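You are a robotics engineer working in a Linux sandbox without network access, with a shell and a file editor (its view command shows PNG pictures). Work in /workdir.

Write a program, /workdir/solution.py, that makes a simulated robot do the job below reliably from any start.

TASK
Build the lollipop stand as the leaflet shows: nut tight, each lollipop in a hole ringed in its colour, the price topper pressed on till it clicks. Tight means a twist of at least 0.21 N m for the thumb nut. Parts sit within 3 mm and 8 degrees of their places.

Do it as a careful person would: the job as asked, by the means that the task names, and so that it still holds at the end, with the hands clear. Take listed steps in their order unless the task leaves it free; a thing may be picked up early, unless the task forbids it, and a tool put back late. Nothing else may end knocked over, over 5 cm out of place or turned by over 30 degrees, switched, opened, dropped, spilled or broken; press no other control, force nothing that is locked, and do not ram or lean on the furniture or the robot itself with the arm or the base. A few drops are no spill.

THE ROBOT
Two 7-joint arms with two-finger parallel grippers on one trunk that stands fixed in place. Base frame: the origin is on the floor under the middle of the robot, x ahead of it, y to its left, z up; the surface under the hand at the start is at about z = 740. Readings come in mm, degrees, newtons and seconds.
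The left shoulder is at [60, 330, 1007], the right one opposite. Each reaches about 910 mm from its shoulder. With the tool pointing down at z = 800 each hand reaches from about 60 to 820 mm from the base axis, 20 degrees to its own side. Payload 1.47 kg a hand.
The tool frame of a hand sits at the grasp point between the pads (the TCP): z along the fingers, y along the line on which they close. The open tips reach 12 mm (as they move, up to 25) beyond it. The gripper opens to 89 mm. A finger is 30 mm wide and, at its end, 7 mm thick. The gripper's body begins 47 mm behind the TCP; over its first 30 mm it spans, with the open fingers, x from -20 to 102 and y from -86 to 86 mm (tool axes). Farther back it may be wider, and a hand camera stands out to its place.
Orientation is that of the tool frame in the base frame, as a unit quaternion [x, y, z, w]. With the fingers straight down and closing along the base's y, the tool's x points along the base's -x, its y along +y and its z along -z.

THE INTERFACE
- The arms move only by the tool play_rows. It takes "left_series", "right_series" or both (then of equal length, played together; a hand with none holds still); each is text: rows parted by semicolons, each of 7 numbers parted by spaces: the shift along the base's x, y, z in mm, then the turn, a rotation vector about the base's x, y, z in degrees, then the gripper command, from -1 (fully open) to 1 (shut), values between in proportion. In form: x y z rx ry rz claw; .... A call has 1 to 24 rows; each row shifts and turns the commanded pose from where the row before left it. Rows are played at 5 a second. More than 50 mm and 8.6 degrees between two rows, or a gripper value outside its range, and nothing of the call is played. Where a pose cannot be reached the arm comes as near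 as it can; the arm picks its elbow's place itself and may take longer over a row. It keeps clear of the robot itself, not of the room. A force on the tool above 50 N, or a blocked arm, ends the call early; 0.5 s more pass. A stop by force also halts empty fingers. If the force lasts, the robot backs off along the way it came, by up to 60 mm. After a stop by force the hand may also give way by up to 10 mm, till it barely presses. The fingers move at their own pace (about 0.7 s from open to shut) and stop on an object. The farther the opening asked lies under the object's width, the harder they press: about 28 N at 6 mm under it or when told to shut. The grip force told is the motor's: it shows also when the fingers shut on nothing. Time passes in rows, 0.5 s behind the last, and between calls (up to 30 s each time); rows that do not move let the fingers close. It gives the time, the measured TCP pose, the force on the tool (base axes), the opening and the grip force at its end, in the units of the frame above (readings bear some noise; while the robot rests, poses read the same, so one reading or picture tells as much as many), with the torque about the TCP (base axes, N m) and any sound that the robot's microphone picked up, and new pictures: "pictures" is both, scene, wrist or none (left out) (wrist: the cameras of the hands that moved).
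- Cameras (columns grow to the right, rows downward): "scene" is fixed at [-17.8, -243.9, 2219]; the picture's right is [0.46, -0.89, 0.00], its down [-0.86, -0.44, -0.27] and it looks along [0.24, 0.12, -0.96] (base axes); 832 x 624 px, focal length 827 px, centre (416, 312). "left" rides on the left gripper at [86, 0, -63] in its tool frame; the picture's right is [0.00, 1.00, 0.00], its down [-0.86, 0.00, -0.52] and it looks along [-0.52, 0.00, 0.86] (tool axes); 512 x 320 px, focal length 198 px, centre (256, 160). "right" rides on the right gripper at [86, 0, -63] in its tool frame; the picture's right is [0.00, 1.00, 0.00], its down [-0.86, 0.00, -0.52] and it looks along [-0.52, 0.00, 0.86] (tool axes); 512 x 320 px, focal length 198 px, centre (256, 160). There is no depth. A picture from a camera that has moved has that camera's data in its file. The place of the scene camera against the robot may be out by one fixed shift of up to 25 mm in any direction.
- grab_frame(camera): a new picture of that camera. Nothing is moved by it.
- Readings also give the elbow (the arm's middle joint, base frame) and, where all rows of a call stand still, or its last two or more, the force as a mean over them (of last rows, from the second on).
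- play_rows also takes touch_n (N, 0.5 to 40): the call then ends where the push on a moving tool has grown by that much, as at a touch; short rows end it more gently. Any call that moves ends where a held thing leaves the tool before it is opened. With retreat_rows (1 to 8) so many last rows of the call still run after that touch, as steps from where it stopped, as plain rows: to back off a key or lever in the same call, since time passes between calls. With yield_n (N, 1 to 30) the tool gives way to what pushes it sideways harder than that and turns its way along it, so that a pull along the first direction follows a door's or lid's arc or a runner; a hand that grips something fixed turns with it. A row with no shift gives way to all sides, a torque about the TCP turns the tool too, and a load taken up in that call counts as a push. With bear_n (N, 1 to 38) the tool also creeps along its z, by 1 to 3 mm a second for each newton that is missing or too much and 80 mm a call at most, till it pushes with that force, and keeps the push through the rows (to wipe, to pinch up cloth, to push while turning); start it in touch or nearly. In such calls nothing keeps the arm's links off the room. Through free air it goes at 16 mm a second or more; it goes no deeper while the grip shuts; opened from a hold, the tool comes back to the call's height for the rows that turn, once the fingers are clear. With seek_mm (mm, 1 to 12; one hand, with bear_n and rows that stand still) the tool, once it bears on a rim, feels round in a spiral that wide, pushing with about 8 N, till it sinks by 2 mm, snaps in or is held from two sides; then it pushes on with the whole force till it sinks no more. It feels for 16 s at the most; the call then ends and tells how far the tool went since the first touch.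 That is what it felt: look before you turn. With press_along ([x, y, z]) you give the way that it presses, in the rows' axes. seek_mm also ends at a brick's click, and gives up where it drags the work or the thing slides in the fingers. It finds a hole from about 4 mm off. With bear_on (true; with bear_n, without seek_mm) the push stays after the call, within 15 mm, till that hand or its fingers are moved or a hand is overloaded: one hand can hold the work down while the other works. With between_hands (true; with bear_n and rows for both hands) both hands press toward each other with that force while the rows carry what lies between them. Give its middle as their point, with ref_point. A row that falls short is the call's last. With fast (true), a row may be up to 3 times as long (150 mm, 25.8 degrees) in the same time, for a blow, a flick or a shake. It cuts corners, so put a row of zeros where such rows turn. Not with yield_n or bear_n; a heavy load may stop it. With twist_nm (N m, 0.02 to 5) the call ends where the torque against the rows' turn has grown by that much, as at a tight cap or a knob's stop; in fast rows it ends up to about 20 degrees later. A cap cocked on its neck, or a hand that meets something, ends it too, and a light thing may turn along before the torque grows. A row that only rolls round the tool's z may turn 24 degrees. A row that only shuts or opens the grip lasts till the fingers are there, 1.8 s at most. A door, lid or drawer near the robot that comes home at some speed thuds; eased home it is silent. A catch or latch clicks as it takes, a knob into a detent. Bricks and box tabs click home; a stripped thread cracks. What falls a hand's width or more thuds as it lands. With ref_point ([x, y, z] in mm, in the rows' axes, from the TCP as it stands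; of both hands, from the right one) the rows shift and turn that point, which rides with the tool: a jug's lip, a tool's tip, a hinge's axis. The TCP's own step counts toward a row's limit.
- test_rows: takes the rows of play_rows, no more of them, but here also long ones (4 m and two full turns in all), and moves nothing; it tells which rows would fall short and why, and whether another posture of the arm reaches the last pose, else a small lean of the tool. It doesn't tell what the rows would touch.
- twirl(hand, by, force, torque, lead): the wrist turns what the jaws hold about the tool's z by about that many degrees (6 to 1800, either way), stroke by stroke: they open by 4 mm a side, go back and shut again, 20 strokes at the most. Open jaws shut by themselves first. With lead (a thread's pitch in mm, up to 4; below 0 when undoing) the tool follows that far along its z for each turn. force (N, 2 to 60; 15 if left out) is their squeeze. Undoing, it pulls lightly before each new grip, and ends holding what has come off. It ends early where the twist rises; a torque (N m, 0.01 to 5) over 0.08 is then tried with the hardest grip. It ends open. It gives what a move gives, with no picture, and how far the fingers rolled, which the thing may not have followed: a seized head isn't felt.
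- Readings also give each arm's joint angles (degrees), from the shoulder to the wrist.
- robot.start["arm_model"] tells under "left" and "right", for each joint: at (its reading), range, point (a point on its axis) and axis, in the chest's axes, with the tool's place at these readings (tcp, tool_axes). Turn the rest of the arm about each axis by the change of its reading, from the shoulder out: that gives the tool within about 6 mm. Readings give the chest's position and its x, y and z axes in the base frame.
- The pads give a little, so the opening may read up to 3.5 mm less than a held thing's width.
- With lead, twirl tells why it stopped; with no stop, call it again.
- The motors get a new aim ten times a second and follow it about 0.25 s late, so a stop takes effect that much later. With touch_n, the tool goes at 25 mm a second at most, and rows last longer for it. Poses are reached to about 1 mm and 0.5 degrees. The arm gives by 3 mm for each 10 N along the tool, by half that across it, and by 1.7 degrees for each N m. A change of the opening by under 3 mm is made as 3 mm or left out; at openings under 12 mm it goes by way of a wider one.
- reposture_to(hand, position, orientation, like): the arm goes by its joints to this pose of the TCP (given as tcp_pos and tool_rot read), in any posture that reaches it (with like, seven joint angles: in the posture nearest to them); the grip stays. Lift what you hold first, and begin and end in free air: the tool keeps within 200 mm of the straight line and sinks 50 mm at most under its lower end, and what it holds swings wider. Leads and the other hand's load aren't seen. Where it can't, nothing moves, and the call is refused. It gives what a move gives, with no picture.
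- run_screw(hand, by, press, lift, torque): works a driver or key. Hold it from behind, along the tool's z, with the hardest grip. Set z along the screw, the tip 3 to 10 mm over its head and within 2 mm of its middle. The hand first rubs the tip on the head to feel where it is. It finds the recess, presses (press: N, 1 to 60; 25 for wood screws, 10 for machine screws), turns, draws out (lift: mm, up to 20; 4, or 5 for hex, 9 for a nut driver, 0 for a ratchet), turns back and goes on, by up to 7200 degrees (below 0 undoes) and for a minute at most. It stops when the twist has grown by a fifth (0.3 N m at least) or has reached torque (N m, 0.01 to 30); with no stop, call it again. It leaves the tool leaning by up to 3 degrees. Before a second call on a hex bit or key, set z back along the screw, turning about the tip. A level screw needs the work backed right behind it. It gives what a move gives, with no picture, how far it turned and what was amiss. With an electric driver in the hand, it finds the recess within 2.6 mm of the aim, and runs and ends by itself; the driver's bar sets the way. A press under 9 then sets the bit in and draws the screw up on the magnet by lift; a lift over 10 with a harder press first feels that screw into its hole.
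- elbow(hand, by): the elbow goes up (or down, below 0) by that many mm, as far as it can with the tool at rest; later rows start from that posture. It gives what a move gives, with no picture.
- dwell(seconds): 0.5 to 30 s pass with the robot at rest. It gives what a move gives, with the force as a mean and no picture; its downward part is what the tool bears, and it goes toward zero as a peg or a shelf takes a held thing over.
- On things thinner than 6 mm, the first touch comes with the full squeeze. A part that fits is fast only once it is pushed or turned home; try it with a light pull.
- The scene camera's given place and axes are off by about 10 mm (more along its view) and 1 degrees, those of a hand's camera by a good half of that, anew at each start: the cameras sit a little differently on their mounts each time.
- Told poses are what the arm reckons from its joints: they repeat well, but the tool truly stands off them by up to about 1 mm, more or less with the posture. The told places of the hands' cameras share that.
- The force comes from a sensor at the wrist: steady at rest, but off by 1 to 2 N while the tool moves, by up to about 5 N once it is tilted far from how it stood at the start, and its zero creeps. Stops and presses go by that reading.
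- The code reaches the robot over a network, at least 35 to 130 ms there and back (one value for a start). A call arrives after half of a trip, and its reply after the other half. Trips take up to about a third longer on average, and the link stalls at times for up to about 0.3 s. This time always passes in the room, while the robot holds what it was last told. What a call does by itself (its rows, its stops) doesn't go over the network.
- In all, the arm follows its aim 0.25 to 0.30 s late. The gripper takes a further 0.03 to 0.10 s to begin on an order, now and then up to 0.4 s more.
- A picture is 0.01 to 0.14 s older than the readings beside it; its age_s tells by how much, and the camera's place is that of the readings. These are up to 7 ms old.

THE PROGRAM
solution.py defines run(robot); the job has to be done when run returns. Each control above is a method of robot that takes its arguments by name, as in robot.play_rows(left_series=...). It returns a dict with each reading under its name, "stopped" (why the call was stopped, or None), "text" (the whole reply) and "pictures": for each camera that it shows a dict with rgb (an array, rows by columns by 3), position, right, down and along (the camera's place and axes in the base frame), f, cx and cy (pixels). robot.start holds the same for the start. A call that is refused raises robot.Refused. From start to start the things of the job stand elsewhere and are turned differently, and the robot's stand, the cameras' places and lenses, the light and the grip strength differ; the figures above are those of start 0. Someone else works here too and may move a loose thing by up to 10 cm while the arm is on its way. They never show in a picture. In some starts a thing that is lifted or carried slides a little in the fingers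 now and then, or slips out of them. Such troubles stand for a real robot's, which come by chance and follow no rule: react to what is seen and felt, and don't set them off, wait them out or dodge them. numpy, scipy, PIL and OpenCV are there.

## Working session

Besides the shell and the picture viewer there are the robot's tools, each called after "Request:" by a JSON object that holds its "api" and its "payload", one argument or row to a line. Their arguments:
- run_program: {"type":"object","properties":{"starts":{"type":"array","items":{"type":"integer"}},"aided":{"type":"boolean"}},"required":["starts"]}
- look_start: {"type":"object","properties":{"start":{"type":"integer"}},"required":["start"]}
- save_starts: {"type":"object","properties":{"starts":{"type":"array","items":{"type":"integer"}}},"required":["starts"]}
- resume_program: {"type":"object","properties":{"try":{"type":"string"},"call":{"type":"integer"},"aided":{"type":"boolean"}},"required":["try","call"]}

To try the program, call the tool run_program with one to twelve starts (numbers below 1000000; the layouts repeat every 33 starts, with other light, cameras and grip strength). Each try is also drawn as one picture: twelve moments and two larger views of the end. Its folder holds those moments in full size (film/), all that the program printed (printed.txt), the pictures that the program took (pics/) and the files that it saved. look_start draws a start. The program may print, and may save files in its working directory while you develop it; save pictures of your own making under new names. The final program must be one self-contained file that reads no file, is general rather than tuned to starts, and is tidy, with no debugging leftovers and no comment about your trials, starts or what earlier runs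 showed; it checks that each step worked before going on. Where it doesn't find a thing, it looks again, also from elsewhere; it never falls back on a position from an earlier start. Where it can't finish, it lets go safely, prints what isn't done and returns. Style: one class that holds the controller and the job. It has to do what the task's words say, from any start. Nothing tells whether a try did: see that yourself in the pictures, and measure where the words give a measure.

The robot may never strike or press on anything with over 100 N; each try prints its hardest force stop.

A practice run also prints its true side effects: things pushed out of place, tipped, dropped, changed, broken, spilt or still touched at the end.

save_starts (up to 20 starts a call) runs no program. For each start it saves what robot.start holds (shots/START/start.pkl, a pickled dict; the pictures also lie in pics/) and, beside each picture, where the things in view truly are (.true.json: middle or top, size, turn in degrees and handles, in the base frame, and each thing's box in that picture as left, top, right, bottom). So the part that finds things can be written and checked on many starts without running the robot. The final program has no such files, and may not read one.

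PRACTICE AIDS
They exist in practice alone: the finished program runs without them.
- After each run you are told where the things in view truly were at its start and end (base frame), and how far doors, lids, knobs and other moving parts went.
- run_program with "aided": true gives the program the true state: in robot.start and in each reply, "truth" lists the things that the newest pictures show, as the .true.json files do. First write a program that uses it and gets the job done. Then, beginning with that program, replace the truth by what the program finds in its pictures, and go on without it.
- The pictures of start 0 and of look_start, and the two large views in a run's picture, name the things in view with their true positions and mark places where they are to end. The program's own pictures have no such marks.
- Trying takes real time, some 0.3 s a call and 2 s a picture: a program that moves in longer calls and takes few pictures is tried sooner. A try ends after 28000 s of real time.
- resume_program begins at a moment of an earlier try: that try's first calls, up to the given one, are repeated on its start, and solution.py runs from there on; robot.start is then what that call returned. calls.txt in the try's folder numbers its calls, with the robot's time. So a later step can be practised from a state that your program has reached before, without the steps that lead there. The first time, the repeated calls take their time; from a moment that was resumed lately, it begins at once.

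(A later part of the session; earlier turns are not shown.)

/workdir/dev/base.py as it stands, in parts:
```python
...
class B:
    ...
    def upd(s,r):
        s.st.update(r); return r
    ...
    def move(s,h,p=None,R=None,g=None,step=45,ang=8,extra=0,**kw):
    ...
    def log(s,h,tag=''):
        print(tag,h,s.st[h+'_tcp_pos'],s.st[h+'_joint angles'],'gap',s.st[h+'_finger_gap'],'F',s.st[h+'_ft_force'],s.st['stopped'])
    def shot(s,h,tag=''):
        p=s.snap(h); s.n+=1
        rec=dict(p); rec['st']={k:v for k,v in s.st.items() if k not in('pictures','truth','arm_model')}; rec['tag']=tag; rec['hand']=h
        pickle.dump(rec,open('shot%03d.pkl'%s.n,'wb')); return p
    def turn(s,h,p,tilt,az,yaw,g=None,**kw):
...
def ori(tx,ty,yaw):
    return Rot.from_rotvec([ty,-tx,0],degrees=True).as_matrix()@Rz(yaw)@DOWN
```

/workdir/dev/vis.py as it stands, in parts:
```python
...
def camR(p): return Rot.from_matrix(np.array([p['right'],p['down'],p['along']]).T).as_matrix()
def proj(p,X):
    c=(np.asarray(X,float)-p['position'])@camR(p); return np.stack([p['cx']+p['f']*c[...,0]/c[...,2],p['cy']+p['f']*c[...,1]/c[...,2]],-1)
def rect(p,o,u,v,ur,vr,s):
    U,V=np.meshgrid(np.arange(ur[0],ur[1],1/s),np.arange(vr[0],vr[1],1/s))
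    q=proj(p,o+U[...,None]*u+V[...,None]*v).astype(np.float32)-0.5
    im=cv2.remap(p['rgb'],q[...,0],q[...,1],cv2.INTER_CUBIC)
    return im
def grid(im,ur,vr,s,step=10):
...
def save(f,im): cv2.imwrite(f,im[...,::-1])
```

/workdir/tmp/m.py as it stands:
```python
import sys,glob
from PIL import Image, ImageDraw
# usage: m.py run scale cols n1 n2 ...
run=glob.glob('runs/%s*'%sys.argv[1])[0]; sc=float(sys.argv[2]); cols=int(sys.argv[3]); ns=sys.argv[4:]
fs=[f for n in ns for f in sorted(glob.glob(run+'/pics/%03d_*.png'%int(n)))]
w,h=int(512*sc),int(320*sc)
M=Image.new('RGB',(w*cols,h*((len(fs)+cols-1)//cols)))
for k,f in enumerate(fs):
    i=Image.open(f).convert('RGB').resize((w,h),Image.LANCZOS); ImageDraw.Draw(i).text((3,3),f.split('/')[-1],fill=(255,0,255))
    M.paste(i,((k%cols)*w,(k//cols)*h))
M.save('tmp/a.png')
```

View /workdir/tmp/a.png

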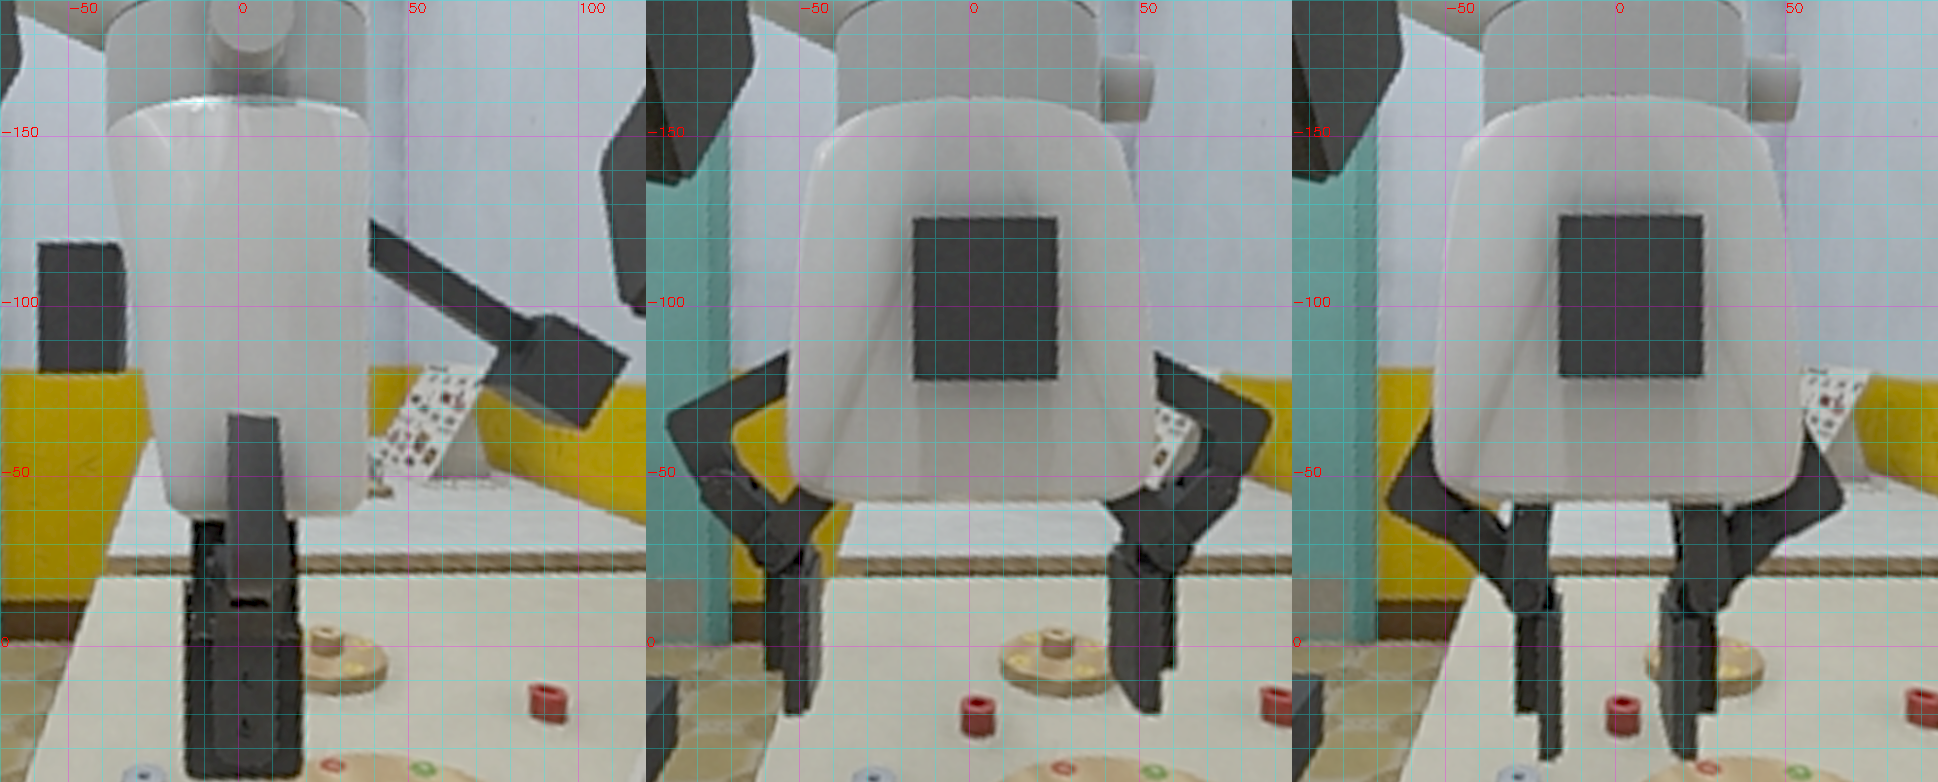

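View /workdir/tmp/b.png

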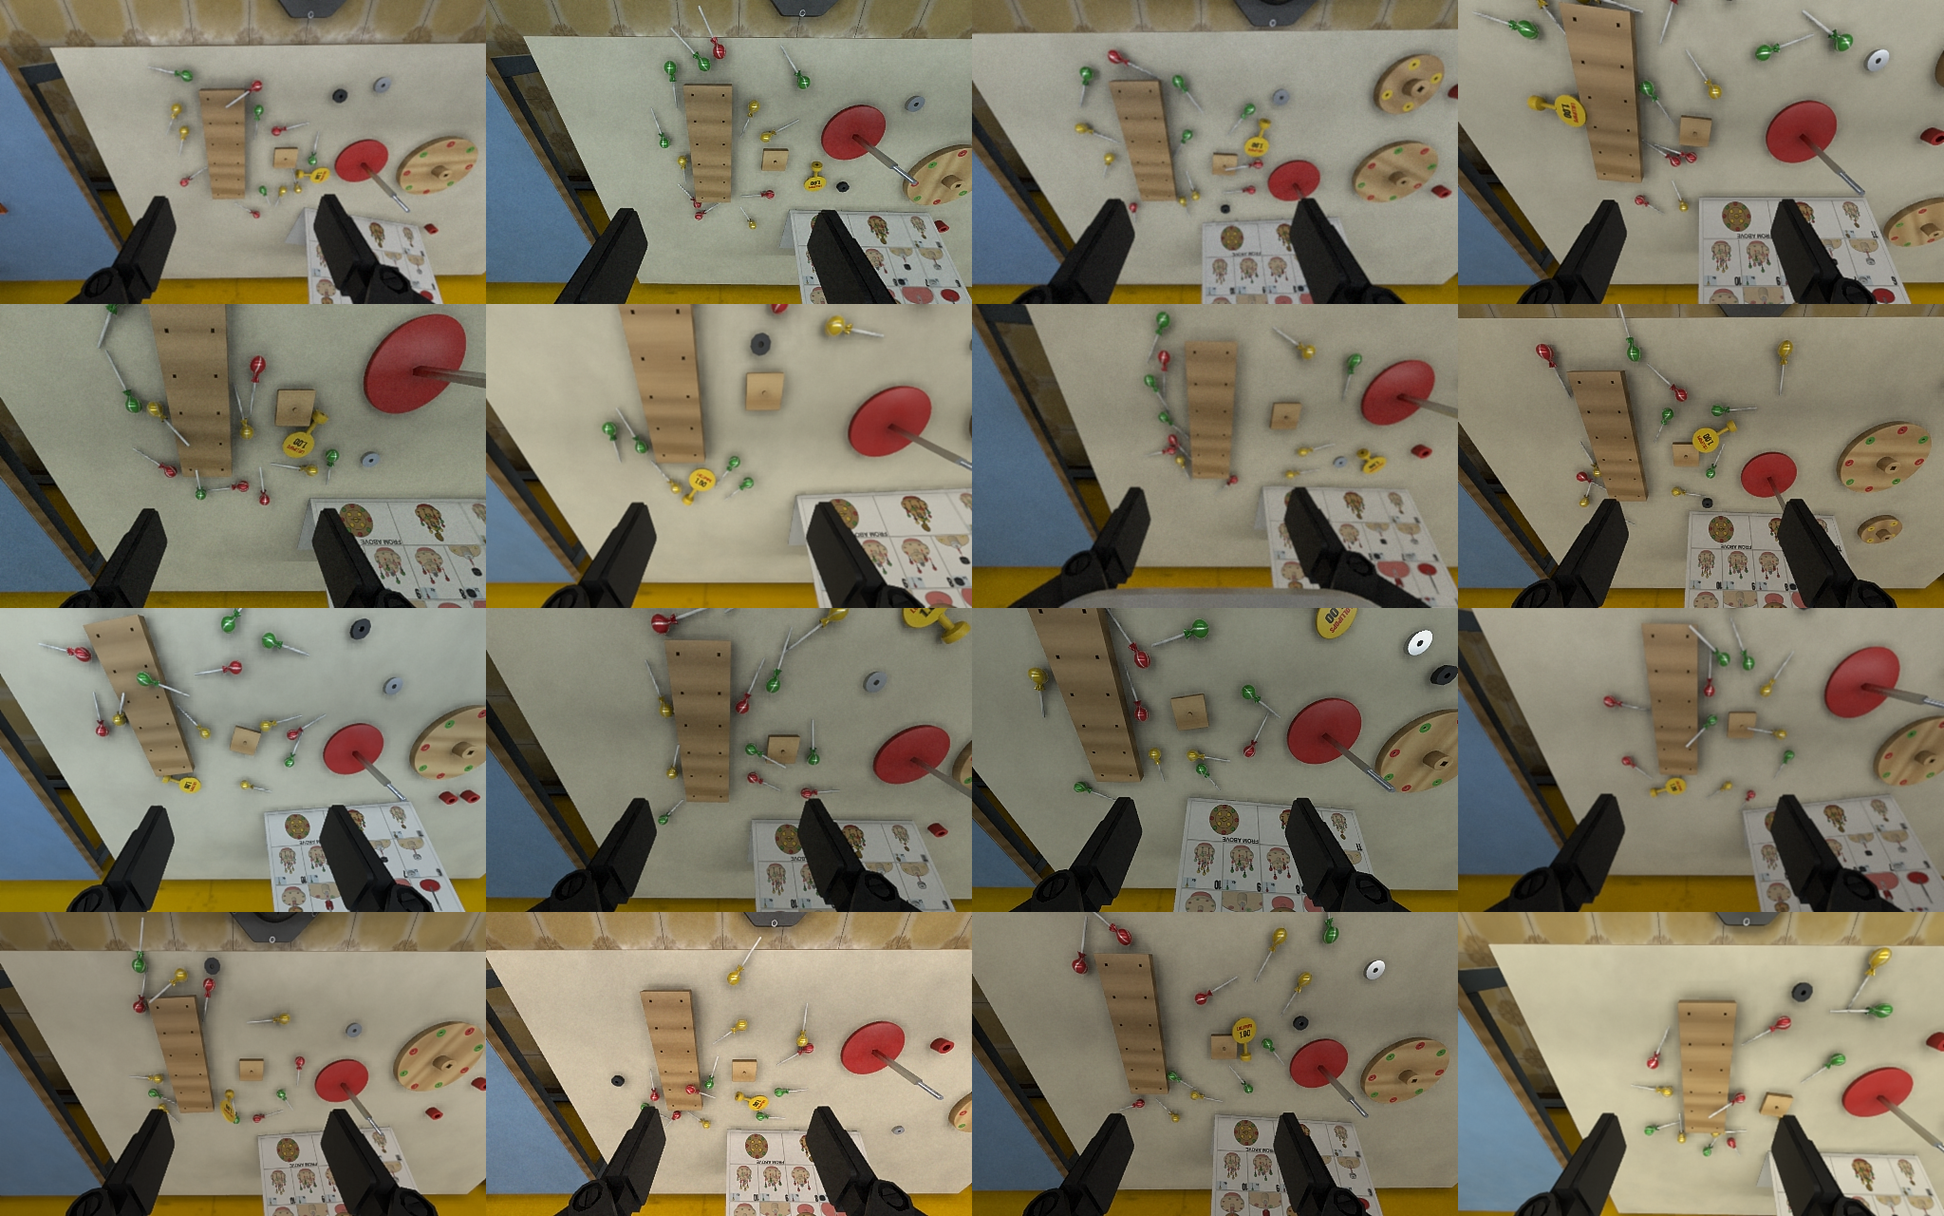

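```bash
cd /workdir
cat > tmp/cal.py <<'E'
import sys; sys.path.insert(0,'dev')
from vis import *
import glob
from scipy.optimize import least_squares
np.set_printoptions(precision=3,suppress=True,linewidth=150)
S=[pickle.load(open(f,'rb')) for f in sorted(glob.glob('runs/006_start0/shot*.pkl'))]
for hand in ('left','right'):
    C=[s for s in S if s['tag']=='cal' and s['hand']==hand]
    obs=[]
    for i,p in enumerate(C):
        o=np.array(p['st'][hand+'_tcp_pos']); R=Rot.from_quat(p['st'][hand+'_tool_rot']).as_matrix()
        print(((p['position']-o)@R).round(2), Rot.from_matrix(R.T@camR(p)).as_euler('xyz',degrees=True).round(2))
        im=p['rgb'].astype(np.float32)+4
        a=np.log(im[...,0]/im[...,1])
        for col,m in (('r',a>0.6),('g',a<-0.2)):
            cs,_=cv2.findContours(m.astype(np.uint8),cv2.RETR_EXTERNAL,cv2.CHAIN_APPROX_NONE)
            for c in cs:
                if len(c)<15: continue
                mm=np.zeros(m.shape,np.uint8); cv2.fillConvexPoly(mm,cv2.convexHull(c),1)
                v,u=np.nonzero(mm)
                d=np.c_[(u+.5-p['cx'])/p['f'],(v+.5-p['cy'])/p['f'],np.ones(len(u))]@camR(p).T
                t=(756-p['position'][2])/d[:,2]; X=p['position']+d*t[:,None]; w=t**3
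                area=(w/(p['position'][2]-756)).sum()/p['f']**2
                c=(X*w[:,None]).sum(0)/w.sum(); r=np.hypot(c[0]-512,c[1]-197)
                if 60<r<95 and 225<area<300 and u.min()>0 and v.min()>0:
                    ang=np.degrees(np.arctan2(c[1]-197,c[0]-512))+73; k=int(round(ang/45))%8
                    obs.append((i,k,proj(p,c),area,col))
    print(len(obs),np.mean([o[3] for o in obs]),[(o[1],o[4]) for o in obs[:8]])
    def res(x,fl):
        out=[]
        for i,k,uv,_,_ in obs:
            p=C[i]; a=np.radians(x[3]+45*k); X=np.array([x[0]+x[4]*np.cos(a),x[1]+x[4]*np.sin(a),x[2]])
            c=Rot.from_rotvec(x[8:11],degrees=True).as_matrix().T@((X-p['position'])@camR(p)-x[5:8])
            n=c[:2]/c[2]; n=n*(1+fl*x[11])*(1+fl*x[12]*(n@n))
            out+=list(n*p['f']+[p['cx']+fl*x[13]*0,p['cy']]-uv)
        return np.array(out)
    for fl in (0,1):
        r=least_squares(res,np.r_[512,197,756,-73,77,np.zeros(9)],args=(fl,),loss='soft_l1',f_scale=0.5)
        print(hand,r.x,'rms',np.sqrt(np.mean(r.fun**2)))
        e=r.fun.reshape(-1,2); print(np.array([e[[j for j,o in enumerate(obs) if o[0]==i]].mean(0) for i in range(len(C))]).T)
E
python3 tmp/cal.py
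```

```text
[ 86.4    0.55 -62.8 ] [-31.14   0.06  90.03]
[ 86.5    0.64 -62.83] [-31.16  -0.05  89.91]
[ 86.76   0.36 -62.87] [-31.07   0.03  90.  ]
[ 86.31   0.59 -62.92] [-31.21  -0.01  89.9 ]
[ 86.62   0.72 -62.66] [-31.24   0.01  89.92]
[ 86.55   0.22 -62.96] [-31.14  -0.05  89.94]
[ 86.13   0.02 -62.53] [-31.24  -0.    89.98]
[ 86.36   0.59 -62.82] [-31.09  -0.02  90.02]
[ 86.17   0.64 -62.58] [-31.17   0.01  90.11]
33 290.5072767377822 [(2, 'r'), (4, 'r'), (3, 'g'), (7, 'g'), (4, 'r'), (6, 'r'), (5, 'g'), (4, 'r')]
left [511.461 197.387 756.354 -73.005  79.822  -1.091   2.972  12.077   0.624  -0.082   0.589   0.      0.      0.   ] rms 0.14305734674859263
[[ 0.11     nan  0.114 -0.118 -0.155    nan  0.103 -0.05   0.045]
 [-0.225    nan  0.08  -0.05   0.016    nan  0.078 -0.065  0.145]]
left [511.452 197.402 756.405 -72.988  80.393  -1.044   2.954  13.513   0.624  -0.095   0.574  -0.01   -0.032   0.   ] rms 0.14122756998603495
[[ 0.112    nan  0.105 -0.111 -0.144    nan  0.096 -0.066  0.056]
 [-0.213    nan  0.089 -0.048  0.007    nan  0.078 -0.054  0.133]]
[ 87.15  -0.21 -63.28] [-31.17  -0.06  89.95]
[ 86.85  -0.13 -64.25] [-31.21  -0.    89.99]
[ 86.77  -0.55 -63.67] [-31.17   0.    89.93]
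[ 87.03  -0.53 -63.52] [-31.24  -0.14  89.99]
[ 87.06  -0.87 -64.73] [-31.18  -0.15  89.96]
[ 87.09  -0.43 -63.02] [-31.15  -0.09  89.97]
[ 86.89  -0.42 -63.65] [-31.13   0.1   89.96]
54 270.3464688997613 [(4, 'r'), (2, 'r'), (6, 'r'), (0, 'r'), (3, 'g'), (5, 'g'), (1, 'g'), (7, 'g')]
right [511.136 197.862 756.135 -73.256  79.837   2.802   1.595   5.354   0.11   -0.353   0.275   0.      0.      0.   ] rms 0.17634717923252916
[[-0.245  0.037  0.091  0.153 -0.034  0.017 -0.031]
 [ 0.157 -0.076  0.012 -0.064  0.097  0.095 -0.233]]
right [511.167 197.88  756.007 -73.181  79.738   2.825   1.39    5.3     0.065  -0.363   0.202   0.005  -0.025   0.   ] rms 0.1683869028249337
[[-0.242  0.032  0.085  0.122 -0.025  0.011 -0.004]
 [ 0.139 -0.077  0.01  -0.051  0.104  0.09  -0.217]]/workdir/tmp/cal.py:40: RuntimeWarning: Mean of empty slice.
  e=r.fun.reshape(-1,2); print(np.array([e[[j for j,o in enumerate(obs) if o[0]==i]].mean(0) for i in range(len(C))]).T)
numpy/_core/_methods.py:136: RuntimeWarning: invalid value encountered in divide
  ret = um.true_divide(
```

```bash
cd /workdir; python3 - <<'E'
import numpy as np, cv2
from PIL import Image
for f,r0,r1 in (('runs/005_start0/pics/035_left.png',30,60),('runs/005_start0/pics/047_right.png',12,35),('shots/6/pics/000_right.png',25,45),('shots/13/pics/000_right.png',5,25),('shots/31/pics/000_right.png',0,0),('shots/27/pics/000_right.png',30,55)):
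    if r1==0: continue
    im=np.array(Image.open(f).convert('RGB')).astype(float)
    b=cv2.GaussianBlur(im[...,2],(0,0),1.0,sigmaY=0.7)
    g=b[r0+1:r1+1]-b[r0-1:r1-1]; k=g[1:-1].argmax(0)+1; u=np.arange(512)
    y=k+r0+0.5*(g[k-1,u]-g[k+1,u])/(g[k-1,u]-2*g[k,u]+g[k+1,u]-1e-9)
    ok=np.ones(512,bool)
    for it in range(8):
        c=np.polyfit((u[ok]-256)/256,y[ok],2); e=y-np.polyval(c,(u-256)/256); ok=np.abs(e)<max(0.4,np.percentile(np.abs(e),60))
    print(f,c,ok.sum())
E
```

```text
runs/005_start0/pics/035_left.png [-0.11604744 -3.59502041 40.71952252] 512
runs/005_start0/pics/047_right.png [-0.16491828 -1.13410777 22.67420307] 503
shots/6/pics/000_right.png [-0.58813558 -2.24342526 33.09754639] 483
shots/13/pics/000_right.png [-0.10339772 -0.86003731 13.92897033] 498
shots/27/pics/000_right.png [-0.48208259  0.51581376 41.21227497] 410
```

```bash
cd /workdir
cat > solution.py <<'E'
import sys, os
sys.path.insert(0,'/workdir/dev')
from base import *
def run(robot):
    b=B(robot)
    h='left'
    def rows(s,**kw):
        r=b.upd(robot.play_rows(left_series=s,**kw)); c=r['pictures'].get('left')
        print(s[:40],r['t'],r['left_tcp_pos'],np.round(Rot.from_quat(r['left_tool_rot']).as_rotvec(degrees=True),2),r['left_joint angles'],None if c is None else c['position'])
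    b.turn('left',[450,200,1000],0,0,120)
    b.log(h)
    for k in range(2): rows('0 0 0 0 0 0 -1',pictures='wrist')
    for k in range(4): rows('0.3 0 0 0 0 0 -1')
    for k in range(4): rows('0 -0.5 0 0 0 0 -1')
    rows('0 0 -40 0 0 0 -1;0 0 -40 0 0 0 -1')
    rows('0 0 0 0 0 0 -1')
    rows('0 40 0 0 0 0 -1;0 40 0 0 0 0 -1;0 0 0 0 0 0 -1')
    rows('0 0 0 0 0 0 -1')
    for k in range(3):
        r=b.upd(robot.grab_frame(camera='left')); print(r['t'],r['left_tcp_pos'],r['left_tool_rot'],r['pictures']['left']['position'])
    def aim(h,T,tilt,az,yaw,dist,tag):
        R=ori(tilt*np.cos(np.radians(az)),tilt*np.sin(np.radians(az)),yaw)
        p=np.array(T)-R@np.array([-0.515,0,0.857])*dist-R@np.array([86,0,-63.])
        b.turn(h,p,tilt,az,yaw); b.move(h,extra=1); b.log(h); b.shot(h,tag)
    aim(h,[512,197,782],25,300,120,150,'tier')
    b.turn(h,[450,200,1020],0,0,120)
    aim(h,[470,-52,900],28,290,110,180,'post')
    aim(h,[470,-52,900],0,290,110,170,'post')
    aim(h,[470,-52,880],0,290,200,200,'post')
    aim(h,[470,-52,880],0,290,60,200,'post')
    b.turn(h,[380,100,1020],0,0,120)
    for yaw in (70,160,240): aim(h,[345,110,750],0,290,yaw,150,'topper')
    b.turn(h,[500,450,900],0,0,180)
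    aim(h,[522,471,760],25,0,180,170,'small')
    aim(h,[522,471,760],0,0,100,170,'small')
    b.turn(h,[400,500,1000],0,0,180)
    h='right'
    b.turn(h,[400,-350,1000],0,0,150)
    for yaw in (120,240): aim(h,[500,-330,750],0,0,yaw,300,'block')
    for yaw in (240,120): aim(h,[540,-180,750],0,0,yaw,170,'peg')
    for yaw in (120,240): aim(h,[300,-370,750],0,0,yaw,150,'nut')
    b.turn(h,[450,-100,1050],0,0,120); b.turn(h,[600,-50,1050],0,0,120); b.shot(h,'leaf')
    b.turn(h,[600,-200,1050],0,0,110); b.shot(h,'leaf')
    b.turn(h,[600,-200,1050],30,90,110); b.shot(h,'leaf')
E
```

```text
(no output)
```

Request:
{"api": "run_program", "payload": {
  "starts": [0]
}}

```text
start 0: the program crashed; ended at 16 s after 16 calls; force stops 0; side effects: none; picture: runs/007_start0/film.png
truly, at the start (base frame, mm): stand foot middle [470.0, -52.0, 828.0], turned 165.0 degrees; large tier middle [512.0, 197.0, 761.0], turned -73.0 degrees; small tier middle [522.0, 471.0, 759.0], turned 68.0 degrees; spacer middle [688.0, 376.0, 751.0], turned 69.0 degrees; spacer middle [437.0, 363.0, 751.0], turned -77.0 degrees; collar middle [356.0, 278.0, 744.0], turned 1.0 degrees; red lollipop middle [489.0, -458.0, 748.0], turned -156.0 degrees; red lollipop middle [361.0, -241.0, 748.0], turned 159.0 degrees; red lollipop middle [599.0, -170.0, 748.0], turned -14.0 degrees; red lollipop middle [735.0, -308.0, 748.0], turned -131.0 degrees; green lollipop middle [461.0, -234.0, 748.0], turned -168.0 degrees; green lollipop middle [537.0, -255.0, 748.0], turned -101.0 degrees; green lollipop middle [317.0, -412.0, 751.0], turned 23.0 degrees; green lollipop middle [623.0, 4.0, 748.0], turned 178.0 degrees; yellow lollipop middle [325.0, -32.0, 748.0], turned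 -126.0 degrees; yellow lollipop middle [583.0, -423.0, 748.0], turned -104.0 degrees
truly, at the end (base frame, mm): stand foot middle [470.0, -52.0, 828.0], turned 165.0 degrees; large tier middle [512.0, 197.0, 761.0], turned -73.0 degrees; small tier middle [522.0, 471.0, 759.0], turned 68.0 degrees; spacer middle [688.0, 376.0, 751.0], turned 69.0 degrees; spacer middle [437.0, 363.0, 751.0], turned -77.0 degrees; collar middle [356.0, 278.0, 744.0], turned 1.0 degrees; red lollipop middle [489.0, -458.0, 748.0], turned -156.0 degrees; red lollipop middle [361.0, -241.0, 748.0], turned 159.0 degrees; red lollipop middle [599.0, -170.0, 748.0], turned -14.0 degrees; red lollipop middle [735.0, -308.0, 748.0], turned -131.0 degrees; green lollipop middle [461.0, -234.0, 748.0], turned -168.0 degrees; green lollipop middle [537.0, -255.0, 748.0], turned -101.0 degrees; green lollipop middle [317.0, -412.0, 751.0], turned 23.0 degrees; green lollipop middle [623.0, 4.0, 748.0], turned 178.0 degrees; yellow lollipop middle [325.0, -32.0, 748.0], turned -126.0 degrees; yellow lollipop middle [583.0, -423.0, 748.0], turned -104.0 degrees
 left [449.9, 200.7, 1000.8] [17.6, -12.5, 0.6, 124.6, 0.4, 67.9, -41.9] gap 88.8 F [0.3, -0.1, 0.3] None
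0 0 0 0 0 0 -1 4.5 [449.6, 200.5, 1000.3] [155.78 -89.94   0.  ] [17.6, -12.5, 0.6, 124.6, 0.3, 67.8, -41.9] [ 492.4  125.4 1063.2]
0 0 0 0 0 0 -1 5.3 [449.6, 200.5, 1000.3] [155.78 -89.94   0.  ] [17.6, -12.5, 0.6, 124.6, 0.3, 67.8, -41.9] [ 492.4  125.4 1063.3]
0.3 0 0 0 0 0 -1 6.1 [449.6, 200.5, 1000.3] [155.78 -89.94   0.  ] [17.6, -12.5, 0.6, 124.6, 0.3, 67.8, -41.9] None
0.3 0 0 0 0 0 -1 7.0 [449.6, 200.5, 1000.3] [155.78 -89.94   0.  ] [17.6, -12.5, 0.6, 124.6, 0.3, 67.8, -41.9] None
0.3 0 0 0 0 0 -1 7.8 [449.6, 200.5, 1000.3] [155.78 -89.94   0.  ] [17.6, -12.5, 0.6, 124.6, 0.3, 67.8, -41.9] None
0.3 0 0 0 0 0 -1 8.6 [450.5, 201.0, 1000.3] [155.78 -89.94   0.  ] [17.6, -12.3, 0.6, 124.5, 0.3, 67.8, -42.0] None
0 -0.5 0 0 0 0 -1 9.4 [451.3, 200.1, 1000.1] [155.78 -89.94   0.  ] [17.6, -12.2, 0.6, 124.4, 0.3, 67.8, -41.9] None
0 -0.5 0 0 0 0 -1 10.3 [450.2, 199.6, 1000.0] [155.78 -89.94   0.  ] [17.7, -12.3, 0.7, 124.5, 0.3, 67.8, -41.8] None
0 -0.5 0 0 0 0 -1 11.1 [450.4, 198.7, 1000.0] [155.78 -89.94   0.  ] [17.7, -12.2, 0.7, 124.4, 0.3, 67.8, -41.7] None
0 -0.5 0 0 0 0 -1 11.9 [450.4, 198.6, 1000.1] [155.78 -89.94   0.  ] [17.7, -12.2, 0.7, 124.4, 0.3, 67.8, -41.7] None
0 0 -40 0 0 0 -1;0 0 -40 0 0 0 -1 12.9 [450.6, 198.9, 920.7] [155.78 -89.94   0.  ] [17.6, -7.7, 0.9, 133.4, 0.3, 54.4, -41.7] None
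0 0 0 0 0 0 -1 13.8 [450.4, 198.9, 920.7] [155.78 -89.94   0.  ] [17.6, -7.8, 0.9, 133.5, 0.3, 54.3, -41.7] None
0 40 0 0 0 0 -1;0 40 0 0 0 0 -1;0 0 0 0  15.0 [450.0, 278.7, 920.4] [155.68 -89.89   0.18] [12.8, -11.3, -5.2, 137.1, -1.0, 54.2, -51.8] None
0 0 0 0 0 0 -1 15.8 [450.2, 278.4, 920.3] [155.78 -89.94   0.  ] [12.8, -11.2, -5.1, 137.0, -1.0, 54.2, -51.7] None
Traceback (most recent call last):
  File "solution.py", line 20, in run
    r=b.upd(robot.grab_frame(camera='left')); print(r['t'],r['left_tcp_pos'],r['left_tool_rot'],r['pictures']['left']['position'])
                                                    ~^^^^^
KeyError: 't'
```

```bash
cd /workdir
python3 - <<'E'
s=open('solution.py').read()
a=s.index("    for k in range(2): rows("); b=s.index("    def aim(")
open('solution.py','w').write(s[:a]+s[b:])
E
```

```text
(no output)
```

Request:
{"api": "run_program", "payload": {
  "starts": [0]
}}

```text
start 0: the program ran to its end; ended at 84 s after 61 calls; force stops 0; side effects: none; picture: runs/008_start0/film.png
truly, at the start (base frame, mm): stand foot middle [470.0, -52.0, 828.0], turned 165.0 degrees; large tier middle [512.0, 197.0, 761.0], turned -73.0 degrees; small tier middle [522.0, 471.0, 759.0], turned 68.0 degrees; spacer middle [688.0, 376.0, 751.0], turned 69.0 degrees; spacer middle [437.0, 363.0, 751.0], turned -77.0 degrees; collar middle [356.0, 278.0, 744.0], turned 1.0 degrees; red lollipop middle [489.0, -458.0, 748.0], turned -156.0 degrees; red lollipop middle [361.0, -241.0, 748.0], turned 159.0 degrees; red lollipop middle [599.0, -170.0, 748.0], turned -14.0 degrees; red lollipop middle [735.0, -308.0, 748.0], turned -131.0 degrees; green lollipop middle [461.0, -234.0, 748.0], turned -168.0 degrees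; green lollipop middle [537.0, -255.0, 748.0], turned -101.0 degrees; green lollipop middle [317.0, -412.0, 751.0], turned 23.0 degrees; green lollipop middle [623.0, 4.0, 748.0], turned 178.0 degrees; yellow lollipop middle [325.0, -32.0, 748.0], turned -126.0 degrees; yellow lollipop middle [583.0, -423.0, 748.0], turned -104.0 degrees
truly, at the end (base frame, mm): stand foot middle [470.0, -52.0, 828.0], turned 165.0 degrees; large tier middle [512.0, 197.0, 761.0], turned -73.0 degrees; small tier middle [522.0, 471.0, 759.0], turned 68.0 degrees; spacer middle [688.0, 376.0, 751.0], turned 69.0 degrees; spacer middle [437.0, 363.0, 751.0], turned -77.0 degrees; collar middle [356.0, 278.0, 744.0], turned 1.0 degrees; red lollipop middle [361.0, -241.0, 748.0], turned 159.0 degrees; red lollipop middle [599.0, -170.0, 748.0], turned -14.0 degrees; red lollipop middle [735.0, -308.0, 748.0], turned -131.0 degrees; green lollipop middle [461.0, -234.0, 748.0], turned -168.0 degrees; green lollipop middle [537.0, -255.0, 748.0], turned -101.0 degrees; green lollipop middle [623.0, 4.0, 748.0], turned 178.0 degrees; yellow lollipop middle [325.0, -32.0, 748.0], turned -126.0 degrees; yellow lollipop middle [424.0, -434.0, 748.0], turned -110.0 degrees; yellow lollipop middle [433.0, -281.0, 748.0], turned -92.0 degrees; price topper middle [333.0, 117.0, 748.0], turned 68.0 degrees
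 left [449.9, 200.7, 1000.8] [17.6, -12.5, 0.6, 124.6, 0.4, 67.9, -41.9] gap 88.8 F [0.3, -0.1, 0.3] None
 left [494.0, 227.9, 837.7] [19.8, 1.7, -10.3, 143.2, 47.0, 26.2, -91.5] gap 88.8 F [-0.2, 0.2, 0.3] None
 left [457.5, -16.8, 983.5] [30.0, -3.8, 7.1, 127.0, 26.8, 35.8, -51.8] gap 88.8 F [0.0, 0.2, 0.4] None
 left [470.2, -54.1, 982.3] [35.1, 17.5, 9.5, 92.3, -3.2, 70.5, -24.7] gap 88.8 F [0.0, 0.1, 0.0] None
 left [486.3, -45.8, 987.8] [41.7, 18.4, -0.5, 89.9, 0.3, 71.6, 60.9] gap 88.8 F [0.2, 0.0, 0.3] None
 left [461.4, -67.0, 988.9] [31.8, 18.1, 15.1, 90.8, -4.6, 71.6, -72.1] gap 88.8 F [0.1, 0.3, 0.2] None
 left [348.6, 118.0, 816.0] [30.8, -5.0, 5.5, 151.0, 1.5, 34.1, -74.9] gap 88.8 F [-0.3, 0.1, 0.2] None
 left [336.7, 112.8, 816.1] [25.3, -6.3, 13.1, 152.2, 2.6, 34.1, 16.0] gap 88.8 F [0.2, 0.1, 0.0] None
 left [340.8, 103.5, 814.8] [19.9, -4.6, 19.3, 150.6, 3.0, 33.9, 96.4] gap 88.8 F [0.0, -0.2, 0.2] None
 left [488.3, 469.4, 835.8] [1.3, 1.0, -15.8, 148.9, 44.1, 8.3, -56.7] gap 88.8 F [-0.1, 0.4, 0.6] None
 left [522.2, 470.2, 842.6] [1.1, 13.0, -18.6, 123.5, 6.5, 44.5, -101.6] gap 88.8 F [0.0, 0.3, 0.1] None
 right [534.3, -389.5, 943.8] [-29.6, 2.9, 22.8, 117.8, -1.3, 59.3, 53.8] gap 88.8 F [0.0, -0.1, 0.1] None
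 right [534.2, -270.2, 944.0] [-22.2, 3.3, 30.0, 117.5, -2.1, 59.6, -51.2] gap 88.8 F [-0.3, -0.4, 0.2] None
 right [540.6, -178.6, 832.9] [-15.4, 20.0, 34.3, 119.1, -15.4, 45.2, -31.7] gap 88.8 F [-0.2, -0.1, 0.2] None
 right [540.8, -181.6, 833.0] [3.1, 17.1, 14.5, 119.5, -5.5, 44.1, 81.0] gap 88.8 F [-0.3, -0.3, -0.1] None
 right [295.9, -362.3, 815.8] [-8.9, -32.1, 1.5, 173.8, 1.2, 38.2, 51.5] gap 88.8 F [-0.3, 0.0, -0.1] None
 right [296.2, -378.0, 815.4] [8.7, -33.3, -26.2, 172.6, -21.8, 40.1, -56.6] gap 88.8 F [0.0, 0.0, -0.3] None
```

```bash
cd /workdir; cat >> dev/vis.py <<'E'
CAL0={'left':np.array([-1.09,2.97,12.08,.624,-.082,.589]),'right':np.array([2.8,1.6,5.35,.11,-.353,.275])}
def fix(p,cal):
    p=dict(p); R=camR(p); p['position']=p['position']+R@cal[:3]; R=R@Rot.from_rotvec(cal[3:],degrees=True).as_matrix()
    p['right'],p['down'],p['along']=R.T; return p
def load(run,cal=CAL0):
    import glob
    S=[pickle.load(open(f,'rb')) for f in sorted(glob.glob('/workdir/runs/%s*/shot*.pkl'%run))]
    return [fix(s,cal[s['hand']]) if cal else s for s in S]
def rz(a): a=np.radians(a); return np.array([np.cos(a),np.sin(a),0]),np.array([-np.sin(a),np.cos(a),0])
E
python3 - <<'E'
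import sys; sys.path.insert(0,'dev')
from vis import *
S=load('008'); print([(i,s['tag']) for i,s in enumerate(S)])
g=lambda im:(255*(im/255.)**0.75).astype(np.uint8)
def top(p,c,yaw,r,s): u,v=rz(yaw); return grid(g(rect(p,np.array(c,float),u,v,(-r,r),(-r,r),s)),(-r,r),(-r,r),s,5 if r<35 else 10)
def side(p,c,ur,vr,s):
    d=np.array(c,float)-p['position']; d[2]=0; d/=np.linalg.norm(d); u=np.array([d[1],-d[0],0]); return grid(g(rect(p,np.array(c,float),u,np.array([0,0,-1.]),ur,vr,s)),ur,vr,s,10)
a=np.hstack([top(S[0],(511.5,197.4,782),-73,20,12),top(S[8],(522,471,778),68,20,12),top(S[8],(522,471,756),68,60,4),top(S[1],(470,-52,916),165,20,12)])
b=np.hstack([side(S[k],(470,-52,740),(-30,30),(-190,10),4) for k in (2,3,4)]+[top(S[5],(333,117,748),0,60,800/120)[:800,:800],top(S[14],(295,-354,754),11,20,20)[:,200:600]])
save('tmp/a.png',np.vstack([a,b]))
E
python3 tmp/m.py 008 1.25 3 $(ls runs/008_start0/pics/*.png | sed 's/.*\///;s/_.*//' | tail -n +4 | sed -n '2p;3p;7p;8p;11p;13p;17p;18p;19p') ; mv tmp/a.png tmp/b.png 2>/dev/null; python3 - <<'E'
import sys; sys.path.insert(0,'dev')
from vis import *
S=load('008')
g=lambda im:(255*(im/255.)**0.75).astype(np.uint8)
def top(p,c,yaw,r,s): u,v=rz(yaw); return grid(g(rect(p,np.array(c,float),u,v,(-r,r),(-r,r),s)),(-r,r),(-r,r),s,5 if r<35 else 10)
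def side(p,c,ur,vr,s):
    d=np.array(c,float)-p['position']; d[2]=0; d/=np.linalg.norm(d); u=np.array([d[1],-d[0],0]); return grid(g(rect(p,np.array(c,float),u,np.array([0,0,-1.]),ur,vr,s)),ur,vr,s,10)
a=np.hstack([top(S[0],(511.5,197.4,782),-73,20,12),top(S[8],(522,471,778),68,20,12),top(S[8],(522,471,756),68,60,4),top(S[1],(470,-52,916),165,20,12)])
b=np.hstack([side(S[k],(470,-52,740),(-30,30),(-190,10),4) for k in (2,3,4)]+[top(S[5],(333,117,748),0,60,800/120)[:800,:800],top(S[14],(295,-354,754),11,20,20)[:,200:600]])
save('tmp/a.png',np.vstack([a,b]))
E
```

```text
[(0, 'tier'), (1, 'post'), (2, 'post'), (3, 'post'), (4, 'post'), (5, 'topper'), (6, 'topper'), (7, 'topper'), (8, 'small'), (9, 'small'), (10, 'block'), (11, 'block'), (12, 'peg'), (13, 'peg'), (14, 'nut'), (15, 'nut'), (16, 'leaf'), (17, 'leaf'), (18, 'leaf')]
```

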